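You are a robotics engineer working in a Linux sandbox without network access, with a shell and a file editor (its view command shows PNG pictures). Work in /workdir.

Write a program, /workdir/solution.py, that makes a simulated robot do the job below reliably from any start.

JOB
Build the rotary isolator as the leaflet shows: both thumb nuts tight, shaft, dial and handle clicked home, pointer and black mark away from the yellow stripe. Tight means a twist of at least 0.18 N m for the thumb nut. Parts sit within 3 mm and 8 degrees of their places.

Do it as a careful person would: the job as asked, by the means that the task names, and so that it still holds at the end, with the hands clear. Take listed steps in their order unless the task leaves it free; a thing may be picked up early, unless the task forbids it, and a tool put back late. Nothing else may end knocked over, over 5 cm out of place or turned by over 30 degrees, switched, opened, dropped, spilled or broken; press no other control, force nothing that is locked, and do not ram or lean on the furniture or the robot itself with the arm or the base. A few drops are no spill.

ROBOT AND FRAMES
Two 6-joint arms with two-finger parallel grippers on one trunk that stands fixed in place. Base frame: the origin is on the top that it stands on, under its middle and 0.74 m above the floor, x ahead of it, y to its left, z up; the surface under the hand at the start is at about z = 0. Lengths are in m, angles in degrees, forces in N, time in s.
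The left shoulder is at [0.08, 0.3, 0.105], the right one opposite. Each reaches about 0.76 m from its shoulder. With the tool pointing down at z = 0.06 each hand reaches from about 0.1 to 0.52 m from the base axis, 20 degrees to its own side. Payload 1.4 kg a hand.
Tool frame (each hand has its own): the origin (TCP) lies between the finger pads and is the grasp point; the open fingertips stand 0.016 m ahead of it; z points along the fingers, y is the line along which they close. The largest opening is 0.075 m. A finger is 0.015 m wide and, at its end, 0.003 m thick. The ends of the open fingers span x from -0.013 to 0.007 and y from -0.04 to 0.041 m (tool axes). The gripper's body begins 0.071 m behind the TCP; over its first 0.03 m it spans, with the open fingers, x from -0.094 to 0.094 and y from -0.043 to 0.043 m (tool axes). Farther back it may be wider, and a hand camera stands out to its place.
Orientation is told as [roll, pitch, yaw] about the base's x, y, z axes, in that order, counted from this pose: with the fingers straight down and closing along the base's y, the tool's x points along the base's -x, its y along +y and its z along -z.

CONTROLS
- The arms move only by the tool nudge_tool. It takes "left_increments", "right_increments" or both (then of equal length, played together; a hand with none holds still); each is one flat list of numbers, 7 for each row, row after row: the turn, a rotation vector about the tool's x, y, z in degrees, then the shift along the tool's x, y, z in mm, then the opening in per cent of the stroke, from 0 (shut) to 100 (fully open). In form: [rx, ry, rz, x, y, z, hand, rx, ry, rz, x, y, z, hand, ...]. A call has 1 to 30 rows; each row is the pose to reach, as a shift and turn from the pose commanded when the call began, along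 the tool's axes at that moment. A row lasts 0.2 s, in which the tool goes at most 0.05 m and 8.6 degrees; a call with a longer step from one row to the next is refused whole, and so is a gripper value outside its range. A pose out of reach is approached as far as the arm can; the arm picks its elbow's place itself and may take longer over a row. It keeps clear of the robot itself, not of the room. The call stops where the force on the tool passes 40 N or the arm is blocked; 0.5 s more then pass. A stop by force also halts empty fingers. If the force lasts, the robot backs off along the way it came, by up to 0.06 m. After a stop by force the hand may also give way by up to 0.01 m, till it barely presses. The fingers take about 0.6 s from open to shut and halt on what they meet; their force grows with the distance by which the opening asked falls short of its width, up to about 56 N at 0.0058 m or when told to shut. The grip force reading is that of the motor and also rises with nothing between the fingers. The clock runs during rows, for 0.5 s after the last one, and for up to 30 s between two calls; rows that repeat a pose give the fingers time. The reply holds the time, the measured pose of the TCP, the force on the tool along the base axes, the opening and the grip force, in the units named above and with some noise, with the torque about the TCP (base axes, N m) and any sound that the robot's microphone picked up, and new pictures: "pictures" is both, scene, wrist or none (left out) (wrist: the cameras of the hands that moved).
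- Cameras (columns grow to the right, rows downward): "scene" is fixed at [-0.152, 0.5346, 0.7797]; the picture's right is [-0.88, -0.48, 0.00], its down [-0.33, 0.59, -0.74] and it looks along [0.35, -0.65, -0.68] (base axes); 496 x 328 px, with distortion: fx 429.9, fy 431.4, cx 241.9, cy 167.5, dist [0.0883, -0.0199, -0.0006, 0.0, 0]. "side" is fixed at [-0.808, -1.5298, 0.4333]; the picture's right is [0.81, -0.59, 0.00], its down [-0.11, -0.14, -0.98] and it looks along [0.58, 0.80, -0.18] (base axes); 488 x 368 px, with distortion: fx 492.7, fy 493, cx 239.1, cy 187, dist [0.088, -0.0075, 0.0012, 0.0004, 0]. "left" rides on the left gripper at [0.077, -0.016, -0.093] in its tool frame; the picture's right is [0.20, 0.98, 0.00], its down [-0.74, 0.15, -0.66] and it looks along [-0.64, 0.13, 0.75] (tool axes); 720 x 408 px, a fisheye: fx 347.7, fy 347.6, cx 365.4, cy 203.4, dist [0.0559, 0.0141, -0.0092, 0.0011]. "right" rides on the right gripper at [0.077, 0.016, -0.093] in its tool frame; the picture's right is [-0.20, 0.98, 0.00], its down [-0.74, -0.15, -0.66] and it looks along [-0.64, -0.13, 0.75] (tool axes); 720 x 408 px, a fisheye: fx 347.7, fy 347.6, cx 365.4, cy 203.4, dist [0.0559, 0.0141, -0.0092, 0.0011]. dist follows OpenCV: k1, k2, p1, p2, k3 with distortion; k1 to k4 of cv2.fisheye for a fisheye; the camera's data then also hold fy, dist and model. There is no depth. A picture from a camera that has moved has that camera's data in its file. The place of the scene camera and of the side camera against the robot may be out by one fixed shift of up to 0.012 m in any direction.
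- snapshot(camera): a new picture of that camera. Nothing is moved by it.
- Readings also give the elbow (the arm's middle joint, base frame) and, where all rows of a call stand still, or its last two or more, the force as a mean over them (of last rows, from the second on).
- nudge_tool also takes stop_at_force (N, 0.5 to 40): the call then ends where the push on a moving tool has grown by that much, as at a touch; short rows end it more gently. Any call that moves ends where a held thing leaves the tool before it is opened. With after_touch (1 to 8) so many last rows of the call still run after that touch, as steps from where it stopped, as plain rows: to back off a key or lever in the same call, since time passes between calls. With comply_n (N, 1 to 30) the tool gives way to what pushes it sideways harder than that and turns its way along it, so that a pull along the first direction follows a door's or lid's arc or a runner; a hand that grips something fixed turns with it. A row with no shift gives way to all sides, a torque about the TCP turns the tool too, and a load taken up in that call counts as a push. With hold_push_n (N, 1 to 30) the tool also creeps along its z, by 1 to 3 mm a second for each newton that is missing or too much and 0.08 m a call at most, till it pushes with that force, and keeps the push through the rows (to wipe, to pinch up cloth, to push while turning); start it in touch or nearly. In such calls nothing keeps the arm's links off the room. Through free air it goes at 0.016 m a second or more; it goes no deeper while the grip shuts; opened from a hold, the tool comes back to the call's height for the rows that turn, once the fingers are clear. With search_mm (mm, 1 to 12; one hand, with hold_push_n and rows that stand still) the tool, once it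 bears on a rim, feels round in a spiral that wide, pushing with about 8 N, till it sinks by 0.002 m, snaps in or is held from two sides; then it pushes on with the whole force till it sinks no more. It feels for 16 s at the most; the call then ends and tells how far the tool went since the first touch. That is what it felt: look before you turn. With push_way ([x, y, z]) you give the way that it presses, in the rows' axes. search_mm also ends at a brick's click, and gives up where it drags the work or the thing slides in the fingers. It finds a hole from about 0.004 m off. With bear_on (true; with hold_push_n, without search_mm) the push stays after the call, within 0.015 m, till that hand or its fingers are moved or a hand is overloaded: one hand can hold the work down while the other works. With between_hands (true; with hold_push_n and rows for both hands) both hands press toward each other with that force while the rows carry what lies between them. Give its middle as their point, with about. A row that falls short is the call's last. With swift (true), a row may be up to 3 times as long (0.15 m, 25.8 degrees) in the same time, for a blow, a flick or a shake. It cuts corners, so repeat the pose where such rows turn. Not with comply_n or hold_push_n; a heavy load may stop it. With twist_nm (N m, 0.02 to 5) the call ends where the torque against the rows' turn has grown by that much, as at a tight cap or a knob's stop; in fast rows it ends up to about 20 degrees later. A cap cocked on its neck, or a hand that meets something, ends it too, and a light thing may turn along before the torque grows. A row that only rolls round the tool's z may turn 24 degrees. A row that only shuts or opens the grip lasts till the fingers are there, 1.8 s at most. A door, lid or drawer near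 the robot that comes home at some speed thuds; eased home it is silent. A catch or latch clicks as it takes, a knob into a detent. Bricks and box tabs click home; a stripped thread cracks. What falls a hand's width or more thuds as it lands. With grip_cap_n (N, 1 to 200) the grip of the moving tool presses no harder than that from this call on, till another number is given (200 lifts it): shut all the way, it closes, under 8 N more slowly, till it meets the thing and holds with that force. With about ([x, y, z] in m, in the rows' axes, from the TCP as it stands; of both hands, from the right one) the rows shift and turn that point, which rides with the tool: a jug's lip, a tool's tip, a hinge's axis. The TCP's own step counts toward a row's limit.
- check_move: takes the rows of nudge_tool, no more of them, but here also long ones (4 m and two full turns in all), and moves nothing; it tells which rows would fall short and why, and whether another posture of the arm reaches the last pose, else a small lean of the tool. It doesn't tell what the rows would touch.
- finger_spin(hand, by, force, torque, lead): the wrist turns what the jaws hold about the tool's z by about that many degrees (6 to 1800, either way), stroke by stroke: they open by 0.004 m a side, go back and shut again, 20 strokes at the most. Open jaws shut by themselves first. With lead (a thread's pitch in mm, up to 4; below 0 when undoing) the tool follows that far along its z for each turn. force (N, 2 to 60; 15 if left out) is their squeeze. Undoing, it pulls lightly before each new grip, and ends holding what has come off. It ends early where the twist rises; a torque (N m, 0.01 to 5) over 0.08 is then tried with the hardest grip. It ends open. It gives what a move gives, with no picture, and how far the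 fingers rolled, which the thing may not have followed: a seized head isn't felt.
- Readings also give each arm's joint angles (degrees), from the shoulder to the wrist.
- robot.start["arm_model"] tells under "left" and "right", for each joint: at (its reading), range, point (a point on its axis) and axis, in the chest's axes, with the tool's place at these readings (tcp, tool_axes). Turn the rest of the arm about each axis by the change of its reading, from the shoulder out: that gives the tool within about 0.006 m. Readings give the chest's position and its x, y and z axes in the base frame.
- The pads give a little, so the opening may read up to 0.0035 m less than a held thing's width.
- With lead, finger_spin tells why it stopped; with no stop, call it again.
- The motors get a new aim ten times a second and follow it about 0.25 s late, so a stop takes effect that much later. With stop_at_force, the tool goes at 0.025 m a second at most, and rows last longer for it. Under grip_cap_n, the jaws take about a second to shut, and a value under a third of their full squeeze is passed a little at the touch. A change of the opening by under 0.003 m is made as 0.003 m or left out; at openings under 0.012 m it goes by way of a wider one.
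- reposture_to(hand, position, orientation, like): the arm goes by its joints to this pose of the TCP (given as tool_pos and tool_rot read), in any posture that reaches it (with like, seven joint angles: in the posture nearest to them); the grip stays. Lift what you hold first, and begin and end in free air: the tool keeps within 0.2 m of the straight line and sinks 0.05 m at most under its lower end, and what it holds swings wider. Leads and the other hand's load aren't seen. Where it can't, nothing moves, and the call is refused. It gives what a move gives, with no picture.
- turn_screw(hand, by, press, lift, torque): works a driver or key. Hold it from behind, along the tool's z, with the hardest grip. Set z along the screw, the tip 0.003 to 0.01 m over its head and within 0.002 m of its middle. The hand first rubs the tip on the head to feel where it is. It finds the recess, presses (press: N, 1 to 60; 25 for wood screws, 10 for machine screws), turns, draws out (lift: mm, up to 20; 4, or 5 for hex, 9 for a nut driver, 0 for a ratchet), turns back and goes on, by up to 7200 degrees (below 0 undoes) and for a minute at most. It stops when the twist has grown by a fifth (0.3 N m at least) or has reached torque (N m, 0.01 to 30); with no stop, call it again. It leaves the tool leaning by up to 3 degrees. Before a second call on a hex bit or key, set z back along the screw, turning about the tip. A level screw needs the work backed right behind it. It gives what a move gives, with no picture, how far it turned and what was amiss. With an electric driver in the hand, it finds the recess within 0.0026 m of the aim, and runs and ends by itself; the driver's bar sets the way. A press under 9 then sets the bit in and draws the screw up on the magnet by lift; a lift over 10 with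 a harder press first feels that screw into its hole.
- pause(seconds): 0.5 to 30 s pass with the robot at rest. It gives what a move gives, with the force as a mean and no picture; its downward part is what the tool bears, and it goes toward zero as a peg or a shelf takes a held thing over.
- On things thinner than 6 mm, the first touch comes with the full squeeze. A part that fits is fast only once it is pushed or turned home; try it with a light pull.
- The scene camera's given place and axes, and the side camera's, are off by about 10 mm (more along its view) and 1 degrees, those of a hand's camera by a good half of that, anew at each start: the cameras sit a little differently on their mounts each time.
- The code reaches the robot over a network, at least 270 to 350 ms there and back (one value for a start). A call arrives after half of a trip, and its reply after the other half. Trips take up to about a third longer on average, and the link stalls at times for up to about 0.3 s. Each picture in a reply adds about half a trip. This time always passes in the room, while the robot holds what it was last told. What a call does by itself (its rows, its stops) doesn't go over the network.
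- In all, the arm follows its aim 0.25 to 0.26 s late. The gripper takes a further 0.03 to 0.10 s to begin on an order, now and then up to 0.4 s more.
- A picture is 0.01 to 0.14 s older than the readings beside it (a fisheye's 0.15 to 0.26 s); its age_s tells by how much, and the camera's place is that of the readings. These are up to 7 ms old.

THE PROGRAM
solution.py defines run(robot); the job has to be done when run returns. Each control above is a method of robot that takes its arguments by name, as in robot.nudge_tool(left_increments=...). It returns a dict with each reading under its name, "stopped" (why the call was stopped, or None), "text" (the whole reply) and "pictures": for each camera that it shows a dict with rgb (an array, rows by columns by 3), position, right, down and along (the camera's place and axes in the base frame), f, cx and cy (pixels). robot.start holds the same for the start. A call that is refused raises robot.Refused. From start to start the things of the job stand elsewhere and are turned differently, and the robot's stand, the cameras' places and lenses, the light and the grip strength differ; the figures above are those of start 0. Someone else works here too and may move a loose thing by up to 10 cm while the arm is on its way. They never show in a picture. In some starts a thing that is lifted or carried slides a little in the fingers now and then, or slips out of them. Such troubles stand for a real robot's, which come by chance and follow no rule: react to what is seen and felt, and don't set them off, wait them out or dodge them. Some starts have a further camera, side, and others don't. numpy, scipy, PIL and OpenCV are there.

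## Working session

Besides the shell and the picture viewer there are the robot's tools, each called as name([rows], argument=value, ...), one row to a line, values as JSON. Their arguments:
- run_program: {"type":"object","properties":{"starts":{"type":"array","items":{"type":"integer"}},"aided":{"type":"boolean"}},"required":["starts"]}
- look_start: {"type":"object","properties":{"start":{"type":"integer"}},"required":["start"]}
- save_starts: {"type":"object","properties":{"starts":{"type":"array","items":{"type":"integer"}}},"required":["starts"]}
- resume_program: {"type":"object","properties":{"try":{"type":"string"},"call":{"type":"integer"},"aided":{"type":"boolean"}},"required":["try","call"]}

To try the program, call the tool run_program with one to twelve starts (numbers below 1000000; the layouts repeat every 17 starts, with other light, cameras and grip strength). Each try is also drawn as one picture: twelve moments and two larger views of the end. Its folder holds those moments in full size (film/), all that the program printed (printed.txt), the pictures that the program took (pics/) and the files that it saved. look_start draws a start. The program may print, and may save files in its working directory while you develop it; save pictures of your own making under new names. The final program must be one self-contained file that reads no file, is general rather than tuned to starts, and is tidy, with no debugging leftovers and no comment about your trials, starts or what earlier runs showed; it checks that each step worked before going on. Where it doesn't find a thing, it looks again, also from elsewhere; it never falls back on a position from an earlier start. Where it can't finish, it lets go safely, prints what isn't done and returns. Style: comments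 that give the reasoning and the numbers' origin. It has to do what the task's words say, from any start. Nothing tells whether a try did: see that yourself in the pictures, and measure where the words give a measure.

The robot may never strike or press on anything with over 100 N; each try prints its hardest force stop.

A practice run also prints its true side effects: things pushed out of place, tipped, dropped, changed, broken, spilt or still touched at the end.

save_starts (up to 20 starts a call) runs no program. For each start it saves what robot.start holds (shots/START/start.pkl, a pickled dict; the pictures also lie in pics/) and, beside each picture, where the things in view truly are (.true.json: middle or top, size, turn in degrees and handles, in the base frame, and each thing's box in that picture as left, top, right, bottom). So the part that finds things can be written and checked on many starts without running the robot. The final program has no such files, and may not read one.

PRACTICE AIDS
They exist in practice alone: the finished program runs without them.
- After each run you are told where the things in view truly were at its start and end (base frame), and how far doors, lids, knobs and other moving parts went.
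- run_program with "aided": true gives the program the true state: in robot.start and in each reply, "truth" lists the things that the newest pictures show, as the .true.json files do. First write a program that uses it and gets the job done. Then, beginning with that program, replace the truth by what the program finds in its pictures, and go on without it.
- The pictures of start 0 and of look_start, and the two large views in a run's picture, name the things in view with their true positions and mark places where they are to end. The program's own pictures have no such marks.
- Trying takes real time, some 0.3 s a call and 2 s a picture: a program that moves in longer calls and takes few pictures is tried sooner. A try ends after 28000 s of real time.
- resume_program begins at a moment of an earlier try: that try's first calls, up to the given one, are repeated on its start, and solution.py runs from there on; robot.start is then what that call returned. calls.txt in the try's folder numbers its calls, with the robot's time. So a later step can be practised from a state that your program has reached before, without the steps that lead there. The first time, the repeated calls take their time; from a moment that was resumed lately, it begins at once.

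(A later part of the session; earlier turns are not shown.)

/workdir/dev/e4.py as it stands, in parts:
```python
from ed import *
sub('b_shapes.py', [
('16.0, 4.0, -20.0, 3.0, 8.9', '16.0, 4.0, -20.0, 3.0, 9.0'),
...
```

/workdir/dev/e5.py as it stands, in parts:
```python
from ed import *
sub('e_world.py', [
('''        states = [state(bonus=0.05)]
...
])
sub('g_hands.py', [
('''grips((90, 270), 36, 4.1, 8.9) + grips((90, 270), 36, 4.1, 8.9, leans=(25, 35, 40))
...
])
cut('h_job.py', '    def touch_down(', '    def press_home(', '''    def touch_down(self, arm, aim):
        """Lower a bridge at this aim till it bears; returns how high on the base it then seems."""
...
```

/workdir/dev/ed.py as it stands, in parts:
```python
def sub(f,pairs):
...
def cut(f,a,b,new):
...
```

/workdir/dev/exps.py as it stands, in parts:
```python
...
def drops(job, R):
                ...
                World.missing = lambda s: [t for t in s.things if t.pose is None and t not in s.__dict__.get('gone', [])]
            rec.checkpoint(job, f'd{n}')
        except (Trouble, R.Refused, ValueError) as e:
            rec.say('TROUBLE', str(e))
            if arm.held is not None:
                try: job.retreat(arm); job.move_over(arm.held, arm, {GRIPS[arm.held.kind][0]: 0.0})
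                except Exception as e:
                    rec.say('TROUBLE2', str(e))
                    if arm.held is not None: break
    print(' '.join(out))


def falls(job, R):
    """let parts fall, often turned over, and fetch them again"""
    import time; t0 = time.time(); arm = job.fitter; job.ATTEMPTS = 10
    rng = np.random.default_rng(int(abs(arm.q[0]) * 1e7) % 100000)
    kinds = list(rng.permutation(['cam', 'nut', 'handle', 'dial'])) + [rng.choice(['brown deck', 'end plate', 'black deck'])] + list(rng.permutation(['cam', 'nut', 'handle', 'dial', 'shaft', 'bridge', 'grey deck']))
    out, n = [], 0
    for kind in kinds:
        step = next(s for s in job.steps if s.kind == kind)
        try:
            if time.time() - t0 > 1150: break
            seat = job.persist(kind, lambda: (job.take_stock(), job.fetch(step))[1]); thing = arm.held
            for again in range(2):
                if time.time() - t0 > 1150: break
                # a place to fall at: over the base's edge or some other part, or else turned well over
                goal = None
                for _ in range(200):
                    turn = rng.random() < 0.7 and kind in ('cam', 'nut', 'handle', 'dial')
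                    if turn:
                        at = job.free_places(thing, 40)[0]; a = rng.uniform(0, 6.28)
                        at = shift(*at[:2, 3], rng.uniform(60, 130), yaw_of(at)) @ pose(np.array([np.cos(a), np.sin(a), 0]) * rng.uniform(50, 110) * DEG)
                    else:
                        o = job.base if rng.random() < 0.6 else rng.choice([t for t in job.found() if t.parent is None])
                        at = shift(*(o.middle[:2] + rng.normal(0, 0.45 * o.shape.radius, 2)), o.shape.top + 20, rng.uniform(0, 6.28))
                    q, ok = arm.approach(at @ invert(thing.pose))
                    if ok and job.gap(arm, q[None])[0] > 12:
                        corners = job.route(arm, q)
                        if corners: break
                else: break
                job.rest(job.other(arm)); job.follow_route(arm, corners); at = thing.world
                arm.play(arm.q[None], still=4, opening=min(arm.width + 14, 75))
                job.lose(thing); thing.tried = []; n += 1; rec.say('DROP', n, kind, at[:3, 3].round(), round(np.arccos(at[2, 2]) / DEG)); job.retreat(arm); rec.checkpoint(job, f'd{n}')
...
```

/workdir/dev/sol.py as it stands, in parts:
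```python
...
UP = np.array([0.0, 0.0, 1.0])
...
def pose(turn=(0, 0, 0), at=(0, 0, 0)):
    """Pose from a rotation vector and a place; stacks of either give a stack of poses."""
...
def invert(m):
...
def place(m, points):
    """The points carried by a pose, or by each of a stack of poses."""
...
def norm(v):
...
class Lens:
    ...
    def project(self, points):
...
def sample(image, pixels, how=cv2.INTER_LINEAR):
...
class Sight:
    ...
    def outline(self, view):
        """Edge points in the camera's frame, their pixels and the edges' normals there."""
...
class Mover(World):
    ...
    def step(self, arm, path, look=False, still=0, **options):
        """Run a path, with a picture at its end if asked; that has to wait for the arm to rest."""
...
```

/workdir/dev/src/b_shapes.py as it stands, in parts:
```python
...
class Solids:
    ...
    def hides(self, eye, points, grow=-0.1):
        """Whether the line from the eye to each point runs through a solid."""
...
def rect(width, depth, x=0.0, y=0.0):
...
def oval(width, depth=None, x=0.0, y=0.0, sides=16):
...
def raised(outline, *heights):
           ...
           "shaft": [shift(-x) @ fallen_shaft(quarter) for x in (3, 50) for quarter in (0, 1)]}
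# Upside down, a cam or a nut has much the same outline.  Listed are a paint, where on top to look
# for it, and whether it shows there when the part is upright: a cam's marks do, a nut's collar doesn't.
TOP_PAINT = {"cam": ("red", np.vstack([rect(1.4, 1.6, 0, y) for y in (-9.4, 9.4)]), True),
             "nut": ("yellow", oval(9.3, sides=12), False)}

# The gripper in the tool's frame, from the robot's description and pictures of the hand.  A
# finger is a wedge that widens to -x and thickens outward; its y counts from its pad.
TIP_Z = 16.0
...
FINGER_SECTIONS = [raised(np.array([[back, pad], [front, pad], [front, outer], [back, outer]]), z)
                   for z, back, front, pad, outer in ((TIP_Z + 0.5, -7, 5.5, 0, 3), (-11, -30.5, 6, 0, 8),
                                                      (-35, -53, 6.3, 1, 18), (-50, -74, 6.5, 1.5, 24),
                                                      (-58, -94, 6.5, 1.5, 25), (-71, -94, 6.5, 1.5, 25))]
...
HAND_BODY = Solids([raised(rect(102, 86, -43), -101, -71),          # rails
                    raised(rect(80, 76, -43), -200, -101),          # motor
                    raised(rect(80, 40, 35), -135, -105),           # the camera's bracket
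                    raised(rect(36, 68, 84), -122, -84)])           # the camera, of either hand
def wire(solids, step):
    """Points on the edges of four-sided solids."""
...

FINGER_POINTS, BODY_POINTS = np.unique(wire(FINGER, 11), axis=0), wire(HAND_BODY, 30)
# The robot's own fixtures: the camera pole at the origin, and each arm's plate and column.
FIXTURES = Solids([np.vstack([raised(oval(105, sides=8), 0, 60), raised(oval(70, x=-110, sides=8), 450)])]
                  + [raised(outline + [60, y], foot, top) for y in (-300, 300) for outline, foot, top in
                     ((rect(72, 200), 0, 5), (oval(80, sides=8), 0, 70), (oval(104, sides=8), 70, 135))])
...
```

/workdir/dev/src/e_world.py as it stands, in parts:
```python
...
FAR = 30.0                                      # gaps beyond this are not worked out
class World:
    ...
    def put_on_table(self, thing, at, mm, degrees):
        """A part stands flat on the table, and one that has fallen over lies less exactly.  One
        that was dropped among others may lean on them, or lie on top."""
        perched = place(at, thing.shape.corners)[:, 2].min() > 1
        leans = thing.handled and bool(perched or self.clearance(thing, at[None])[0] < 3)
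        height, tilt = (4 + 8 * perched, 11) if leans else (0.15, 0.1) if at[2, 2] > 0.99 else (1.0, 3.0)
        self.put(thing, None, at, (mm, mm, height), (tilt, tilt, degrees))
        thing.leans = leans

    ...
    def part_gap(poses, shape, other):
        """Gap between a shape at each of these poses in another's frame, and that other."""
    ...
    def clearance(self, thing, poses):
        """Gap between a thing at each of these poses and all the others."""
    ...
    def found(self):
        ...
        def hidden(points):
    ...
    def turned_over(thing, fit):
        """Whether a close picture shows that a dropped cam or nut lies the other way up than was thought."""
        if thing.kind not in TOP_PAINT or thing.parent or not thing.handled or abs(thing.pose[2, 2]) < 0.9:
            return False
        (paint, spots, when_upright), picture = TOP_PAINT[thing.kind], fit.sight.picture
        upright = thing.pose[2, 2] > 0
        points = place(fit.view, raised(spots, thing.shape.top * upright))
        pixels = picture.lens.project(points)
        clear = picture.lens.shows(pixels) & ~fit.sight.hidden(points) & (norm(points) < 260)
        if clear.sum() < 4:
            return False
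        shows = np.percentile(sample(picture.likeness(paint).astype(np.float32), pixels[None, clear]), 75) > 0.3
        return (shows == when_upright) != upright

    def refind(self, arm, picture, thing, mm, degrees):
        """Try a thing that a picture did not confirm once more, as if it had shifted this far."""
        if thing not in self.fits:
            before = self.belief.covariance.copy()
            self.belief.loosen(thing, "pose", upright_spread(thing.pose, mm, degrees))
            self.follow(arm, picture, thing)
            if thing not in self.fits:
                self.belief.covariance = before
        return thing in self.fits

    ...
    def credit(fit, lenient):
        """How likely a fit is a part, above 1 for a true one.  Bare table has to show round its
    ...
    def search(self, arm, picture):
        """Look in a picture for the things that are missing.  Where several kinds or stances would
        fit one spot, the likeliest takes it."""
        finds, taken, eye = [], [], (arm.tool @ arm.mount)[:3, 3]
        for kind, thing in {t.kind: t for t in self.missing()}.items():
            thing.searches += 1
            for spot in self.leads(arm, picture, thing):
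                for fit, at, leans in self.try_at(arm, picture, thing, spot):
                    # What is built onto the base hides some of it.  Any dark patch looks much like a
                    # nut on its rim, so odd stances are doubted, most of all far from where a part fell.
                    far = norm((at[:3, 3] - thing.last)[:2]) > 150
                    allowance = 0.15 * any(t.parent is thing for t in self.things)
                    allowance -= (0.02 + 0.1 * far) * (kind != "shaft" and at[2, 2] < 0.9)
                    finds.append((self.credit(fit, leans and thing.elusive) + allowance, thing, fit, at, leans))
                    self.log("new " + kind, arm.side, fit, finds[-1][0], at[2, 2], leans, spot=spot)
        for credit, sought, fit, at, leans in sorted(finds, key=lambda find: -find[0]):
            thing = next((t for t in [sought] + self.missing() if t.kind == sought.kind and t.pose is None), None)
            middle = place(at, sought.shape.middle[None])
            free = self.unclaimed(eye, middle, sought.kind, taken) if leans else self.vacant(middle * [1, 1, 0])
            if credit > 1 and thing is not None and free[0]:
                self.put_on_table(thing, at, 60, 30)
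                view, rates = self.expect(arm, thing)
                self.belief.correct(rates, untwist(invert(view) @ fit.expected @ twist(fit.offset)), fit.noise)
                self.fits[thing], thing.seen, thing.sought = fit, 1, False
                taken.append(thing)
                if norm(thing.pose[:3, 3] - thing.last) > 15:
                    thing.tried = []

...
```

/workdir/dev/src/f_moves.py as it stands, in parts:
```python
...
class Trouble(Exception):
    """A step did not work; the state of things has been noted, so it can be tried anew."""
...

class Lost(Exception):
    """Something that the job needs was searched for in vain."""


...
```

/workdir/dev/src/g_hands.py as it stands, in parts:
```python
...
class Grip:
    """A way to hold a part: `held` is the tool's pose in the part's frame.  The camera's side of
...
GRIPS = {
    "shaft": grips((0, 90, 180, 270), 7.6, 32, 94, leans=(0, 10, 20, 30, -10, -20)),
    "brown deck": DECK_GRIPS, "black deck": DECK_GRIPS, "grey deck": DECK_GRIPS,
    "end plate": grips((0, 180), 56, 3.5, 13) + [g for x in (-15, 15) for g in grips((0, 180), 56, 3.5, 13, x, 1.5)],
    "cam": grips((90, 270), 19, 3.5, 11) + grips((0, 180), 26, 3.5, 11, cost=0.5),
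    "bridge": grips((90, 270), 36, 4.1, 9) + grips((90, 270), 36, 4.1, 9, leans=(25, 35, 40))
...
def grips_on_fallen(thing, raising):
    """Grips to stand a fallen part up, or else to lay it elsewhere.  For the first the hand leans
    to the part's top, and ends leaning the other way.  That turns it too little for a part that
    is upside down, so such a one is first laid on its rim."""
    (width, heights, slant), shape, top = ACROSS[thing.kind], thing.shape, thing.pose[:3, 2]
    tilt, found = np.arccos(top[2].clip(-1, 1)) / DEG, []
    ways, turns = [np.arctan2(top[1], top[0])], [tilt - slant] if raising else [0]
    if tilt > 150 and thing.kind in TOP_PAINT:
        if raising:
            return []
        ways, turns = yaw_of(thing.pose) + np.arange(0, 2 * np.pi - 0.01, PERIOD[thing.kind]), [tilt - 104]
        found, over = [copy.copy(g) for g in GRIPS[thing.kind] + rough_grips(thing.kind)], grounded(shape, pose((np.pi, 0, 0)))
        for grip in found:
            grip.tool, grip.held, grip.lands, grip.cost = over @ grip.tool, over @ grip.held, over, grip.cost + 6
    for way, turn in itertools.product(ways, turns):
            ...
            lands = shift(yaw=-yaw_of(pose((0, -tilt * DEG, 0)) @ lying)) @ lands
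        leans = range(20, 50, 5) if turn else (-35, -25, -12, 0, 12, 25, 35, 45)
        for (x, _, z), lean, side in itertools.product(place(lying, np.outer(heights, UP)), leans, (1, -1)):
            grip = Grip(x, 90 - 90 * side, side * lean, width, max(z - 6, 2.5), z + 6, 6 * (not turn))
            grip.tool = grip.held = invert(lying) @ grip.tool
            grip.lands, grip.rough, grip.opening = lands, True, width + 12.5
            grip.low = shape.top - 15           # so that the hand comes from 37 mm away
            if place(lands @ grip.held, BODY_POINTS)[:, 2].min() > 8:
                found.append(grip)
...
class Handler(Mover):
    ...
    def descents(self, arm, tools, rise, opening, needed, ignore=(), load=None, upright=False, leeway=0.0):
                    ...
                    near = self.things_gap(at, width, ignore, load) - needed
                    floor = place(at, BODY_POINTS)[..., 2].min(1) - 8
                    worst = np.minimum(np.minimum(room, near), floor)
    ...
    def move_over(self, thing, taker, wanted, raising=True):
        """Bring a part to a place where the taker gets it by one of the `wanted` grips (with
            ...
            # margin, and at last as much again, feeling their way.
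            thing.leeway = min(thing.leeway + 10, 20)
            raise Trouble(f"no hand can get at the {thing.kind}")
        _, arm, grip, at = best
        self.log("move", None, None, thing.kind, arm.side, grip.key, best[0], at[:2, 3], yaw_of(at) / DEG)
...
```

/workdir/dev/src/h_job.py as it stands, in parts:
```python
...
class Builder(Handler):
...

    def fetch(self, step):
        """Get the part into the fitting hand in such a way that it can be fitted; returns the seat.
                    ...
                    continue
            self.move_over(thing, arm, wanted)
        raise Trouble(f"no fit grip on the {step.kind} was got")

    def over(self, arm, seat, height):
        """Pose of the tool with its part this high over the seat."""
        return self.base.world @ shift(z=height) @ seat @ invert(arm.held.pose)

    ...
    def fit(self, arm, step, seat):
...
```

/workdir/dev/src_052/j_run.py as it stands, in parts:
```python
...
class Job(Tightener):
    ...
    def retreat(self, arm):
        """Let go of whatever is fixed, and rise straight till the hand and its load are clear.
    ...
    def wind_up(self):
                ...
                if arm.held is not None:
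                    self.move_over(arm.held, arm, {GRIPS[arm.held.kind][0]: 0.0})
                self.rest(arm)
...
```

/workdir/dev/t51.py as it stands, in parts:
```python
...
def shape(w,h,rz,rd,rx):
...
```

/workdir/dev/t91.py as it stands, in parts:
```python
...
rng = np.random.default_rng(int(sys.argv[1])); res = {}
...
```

```bash
cd /workdir/dev; export OMP_NUM_THREADS=1; cat > e9.py <<'EOF'
from ed import *
cut('b_shapes.py', '# Upside down, a cam or a nut', '\n# The gripper in the tool', '''# Upside down, a cam or a nut has much the same outline.  Listed are spots on top where another
# colour may show, plain spots, and whether it shows when upright: a cam's marks do, a nut's collar doesn't.
TOP_SPOTS = {"cam": (np.vstack([rect(1.4, 1.6, 0, y) for y in (-9.4, 9.4)]), rect(13.6, 5), True),
             "nut": (oval(9.3, sides=12), oval(19, sides=12), False)}
''')
sub('b_shapes.py', [("""wire(HAND_BODY, 30)
""", """wire(HAND_BODY, 30)
# What comes nearest the table when the hand leans: its body, and the heels of the fingers.
HEEL_POINTS = np.vstack([BODY_POINTS, FINGER_SECTIONS[4] + [0, 15, 0], FINGER_SECTIONS[4] - [0, 40, 0]])
""")])
cut('e_world.py', '        if thing.kind not in TOP_PAINT', '    def refind(', '''        if thing.kind not in TOP_SPOTS or thing.parent or not thing.handled or abs(thing.pose[2, 2]) < 0.9:
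            return False
        *spots, when_upright = TOP_SPOTS[thing.kind]
        picture, upright, colours = fit.sight.picture, thing.pose[2, 2] > 0, []
        for points in (place(fit.view, raised(some, thing.shape.top * upright)) for some in spots):
            pixels = picture.lens.project(points)
            clear = picture.lens.shows(pixels) & ~fit.sight.hidden(points) & (norm(points) < 240)
            if clear.sum() < 4:
                return False
            colours.append(sample(picture.colours.astype(np.float32), pixels[None, clear])[0])
        # Brightness counts less, as a shadow may cross the top.  A plain top comes to 0.08 at most.
        shows = np.percentile(norm((colours[0] - np.median(colours[1], axis=0)) * [1, 1, 0.3]), 75) > 0.13
        return (shows == when_upright) != upright

''')
sub('e_world.py', [
('''        that was dropped among others may lean on them, or lie on top."""''', '''        that was dropped may lean on others or lie on top, also on one that it hides."""'''),
("leans = thing.handled and bool(perched or self.clearance(thing, at[None])[0] < 3)", "leans = thing.elusive or thing.handled and bool(perched or self.clearance(thing, at[None])[0] < 3)"),
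("self.credit(fit, leans and thing.elusive)", "self.credit(fit, thing.elusive and near)"),
("""                    far = norm((at[:3, 3] - thing.last)[:2]) > 150
""", """                    near = norm((at[:3, 3] - thing.last)[:2]) < 170
"""),
("allowance -= (0.02 + 0.1 * far) *", "allowance -= (0.02 if near else 0.12) *"),
])
sub('g_hands.py', [
("thing.kind in TOP_PAINT", "thing.kind in TOP_SPOTS"),
("place(lands @ grip.held, BODY_POINTS)", "place(lands @ grip.held, HEEL_POINTS)"),
("floor = place(at, BODY_POINTS)", "floor = place(at, HEEL_POINTS)"),
("""        leans = range(20, 50, 5) if turn else (-35, -25, -12, 0, 12, 25, 35, 45)
        for (x, _, z), lean, side in itertools.product(place(lying, np.outer(heights, UP)), leans, (1, -1)):
            grip = Grip(x, 90 - 90 * side, side * lean, width, max(z - 6, 2.5), z + 6, 6 * (not turn))
            grip.tool = grip.held = invert(lying) @ grip.tool
            grip.lands, grip.rough, grip.opening = lands, True, width + 12.5
""", """        holds = [(*point, heading, width) for point in place(lying, np.outer(heights, UP)) for heading in (0, 180)]
        if not turn and shape.top < 40 and abs(tilt - 90) < 15:            # by its two faces, too
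            holds += [(0, 0, holds[0][2], heading, shape.top) for heading in (90, 270)]
        leans = range(20, 50, 5) if turn else (-35, -25, -12, 0, 12, 25, 35, 45)
        for (x, _, z, heading, across), lean in itertools.product(holds, leans):
            lean *= -1 if turn and heading else 1
            grip = Grip(x, heading, lean, across, max(z - 6, 2.5), z + 6, 6 * (not turn))
            grip.tool = grip.held = invert(lying) @ grip.tool
            grip.lands, grip.rough, grip.opening = lands, True, across + 12.5
"""),
("""            thing.leeway = min(thing.leeway + 10, 20)
            raise Trouble(f"no hand can get at the {thing.kind}")
""", """            thing.leeway = min(thing.leeway + 10, 20)
            raise NoGrip(f"no hand can get at the {thing.kind}")
"""),
])
sub('f_moves.py', [('''class Lost(Exception):''', '''class NoGrip(Trouble):
    """No grip was found; nothing has moved."""


class Lost(Exception):''')])
sub('h_job.py', [
("""            self.move_over(thing, arm, wanted)
        raise Trouble(f"no fit""", """            try:
                self.move_over(thing, arm, wanted)
            except NoGrip:
                self.make_room(thing)
                raise
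        raise Trouble(f"no fit"""),
("""    def fetch(self, step):""", '''    def make_room(self, thing):
        """Take away the loose part that stands nearest to one that no hand can get at."""
        gaps = {t: self.part_gap((invert(t.world) @ thing.world)[None], thing.shape, t.shape)[0]
                for t in self.found() if t.parent is None and t not in (thing, self.base)}
        if thing.parent is None and thing.leeway > 10 and min(gaps.values(), default=FAR) < 25:
            neighbour = min(gaps, key=gaps.get)
            self.move_over(neighbour, self.fitter, {GRIPS[neighbour.kind][0]: 0.0})

    def fetch(self, step):'''),
])
EOF
python e9.py; bash build.sh; sed -n '/    def fetch/,/no fit grip/p' src/h_job.py; sed -n '/    def search/,/def glimpse/p' src/e_world.py
```

```text
    def fetch(self, step):
        """Get the part into the fitting hand in such a way that it can be fitted; returns the seat.
        After three tries with one hold, the part is set down and taken anew."""
        arm = self.fitter
        for _ in range(6):
            thing, wanted = self.loose_part(step.kind), self.wanted_grips(step)
            takable = thing.parent is None or thing.parent is self.base and thing.kind != "bridge"
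            if thing.parent is arm:
                cost, seat = self.fitting_costs(step, invert(thing.pose)[None], [arm.width + 1.5], -0.7)
                arm.tries += 1
                if cost[0] < np.inf and thing.misses < 3 and arm.tries <= 3:
                    return seat[0]
                step.failed += [arm.grip.key[1]] * (arm.tries > 1)
            elif takable and not thing.toppled and len(thing.tried) < 3:
                best = self.best_grips(arm, thing, list(wanted), list(wanted.values()))
                self.log("fetch", None, None, step.kind, *[(g.key, round(c, 1)) for c, g in best])
                if best:
                    self.pick(arm, thing, best[0][1])
                    continue
            try:
                self.move_over(thing, arm, wanted)
            except NoGrip:
                self.make_room(thing)
                raise
        raise Trouble(f"no fit grip on the {step.kind} was got")
    def search(self, arm, picture):
        """Look in a picture for the things that are missing.  Where several kinds or stances would
        fit one spot, the likeliest takes it."""
        finds, taken, eye = [], [], (arm.tool @ arm.mount)[:3, 3]
        for kind, thing in {t.kind: t for t in self.missing()}.items():
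            thing.searches += 1
            for spot in self.leads(arm, picture, thing):
                for fit, at, leans in self.try_at(arm, picture, thing, spot):
                    # What is built onto the base hides some of it.  Any dark patch looks much like a
                    # nut on its rim, so odd stances are doubted, most of all far from where a part fell.
                    near = norm((at[:3, 3] - thing.last)[:2]) < 170
                    allowance = 0.15 * any(t.parent is thing for t in self.things)
                    allowance -= (0.02 if near else 0.12) * (kind != "shaft" and at[2, 2] < 0.9)
                    finds.append((self.credit(fit, thing.elusive and near) + allowance, thing, fit, at, leans))
                    self.log("new " + kind, arm.side, fit, finds[-1][0], at[2, 2], leans, spot=spot)
        for credit, sought, fit, at, leans in sorted(finds, key=lambda find: -find[0]):
            thing = next((t for t in [sought] + self.missing() if t.kind == sought.kind and t.pose is None), None)
            middle = place(at, sought.shape.middle[None])
            free = self.unclaimed(eye, middle, sought.kind, taken) if leans else self.vacant(middle * [1, 1, 0])
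            if credit > 1 and thing is not None and free[0]:
                self.put_on_table(thing, at, 60, 30)
                view, rates = self.expect(arm, thing)
                self.belief.correct(rates, untwist(invert(view) @ fit.expected @ twist(fit.offset)), fit.noise)
                self.fits[thing], thing.seen, thing.sought = fit, 1, False
                taken.append(thing)
                if norm(thing.pose[:3, 3] - thing.last) > 15:
                    thing.tried = []

    def glimpse(self, arm, picture, anew=True):
```

```bash
cd /workdir/dev; export OMP_NUM_THREADS=1; cat > e9.py <<'EOF'
from ed import *
sub('h_job.py', [
("""min(gaps.values(), default=FAR) < 25:
            neighbour = min(gaps, key=gaps.get)
            self.move_over(neighbour, self.fitter, {GRIPS[neighbour.kind][0]: 0.0})
""", """min(gaps.values(), default=FAR) < 20:
            self.put_aside(min(gaps, key=gaps.get))
"""),
("""    def make_room(self, thing):""", '''    def put_aside(self, thing):
        self.move_over(thing, self.fitter, {GRIPS[thing.kind][0]: 0.0})

    def make_room(self, thing):'''),
("""        arm = self.fitter
        for _ in range(6):
""", """        arm = self.fitter
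        for hand in self.arms:
            if hand.held is not None and hand.held.kind != step.kind:
                self.put_aside(hand.held)
        for _ in range(6):
"""),
])
sub('j_run.py', [("self.move_over(arm.held, arm, {GRIPS[arm.held.kind][0]: 0.0})", "self.put_aside(arm.held)")])
EOF
python e9.py; bash build.sh; python - <<'EOF'
s = open('/workdir/dev/exps.py').read(); i = s.index('def falls')
t = s[i:].replace('> 1150', '> 560').replace('job.ATTEMPTS = 10', 'job.ATTEMPTS = 7')
t = t.replace("kinds = list(rng.permutation(['cam', 'nut', 'handle', 'dial'])) +", "kinds = list(rng.permutation(['cam', 'nut', 'handle', 'cam'])) +")
t = t.replace("o = job.base if rng.random() < 0.6 else rng.choice([t for t in job.found() if t.parent is None])", "o = rng.choice([t for t in job.found() if t.parent is None and t.shape.radius > 30])")
t = t.replace("rng.normal(0, 0.45 * o.shape.radius, 2)", "rng.normal(0, 0.7 * o.shape.radius, 2)").replace("rng.random() < 0.7 and", "rng.random() < 0.5 and")
t = t.replace("            if arm.held is not None: break\n", "            if arm.held is not None and arm.opening > arm.width - 3: break\n            job.retreat(arm)\n")
open('/workdir/dev/exps.py', 'w').write(s[:i] + t)
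EOF
(timeout 130 python t90.py 0 028_start31 > /tmp/o1.txt 2>&1 & timeout 130 python t91.py 1 028_start33 028_start34 028_start35 028_start39 028_start40 028_start46 > /tmp/o2.txt 2>&1; wait); cat /tmp/o1.txt /tmp/o2.txt | uniq -c | cut -c5-150
```

```text
  1 028_start31 cam 180 ok set downs 2 clear 25 16s
  1 028_start31 nut 180 ok set downs 2 clear 30 25s
  1 028_start31 cam 90 ok set downs 2 clear 6 13s
  1 028_start31 nut 90 ok set downs 1 clear 7 12s
  1 028_start31 dial 44 ok set downs 0 clear 6 1s
  1 028_start31 handle 127 ok set downs 1 clear 10 7s
  1 028_start31 handle 90 ok set downs 2 clear 7 14s
  1 028_start31 shaft 94 ok set downs 2 clear 10 9s
  1 ('cam', 180) 36 / 36 []
  1 ('nut', 180) 36 / 36 []
  1 ('cam', 90) 36 / 36 []
  1 ('nut', 90) 36 / 36 []
  1 ('dial', 44) 33 / 36 [16, 30, 30]
  1 ('handle', 127) 35 / 36 [30]
  1 ('handle', 90) 36 / 36 []
  1 ('shaft', 94) 36 / 36 []
```

```bash
cd /workdir; cmp solution.py dev/final_051.py && echo same; cat dev/cfg.json; wc -l dev/src/*.py; ls runs | tail -5; awk 'length>120 {print FILENAME": "FNR": "length}' dev/src/*.py
```

```text
same
{"exp":"falls"}
   110 dev/src/a_maths.py
   274 dev/src/b_shapes.py
   206 dev/src/c_arm.py
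   236 dev/src/d_picture.py
   611 dev/src/e_world.py
   373 dev/src/f_moves.py
   428 dev/src/g_hands.py
   296 dev/src/h_job.py
   116 dev/src/i_nuts.py
    76 dev/src/j_run.py
  2726 total
054_start159
054_start160
054_start161
054_start162
fake2
dev/src/g_hands.py: 126: 127
dev/src/g_hands.py: 417: 121
dev/src/h_job.py: 286: 140
dev/src/i_nuts.py: 74: 165
dev/src/i_nuts.py: 89: 135
```

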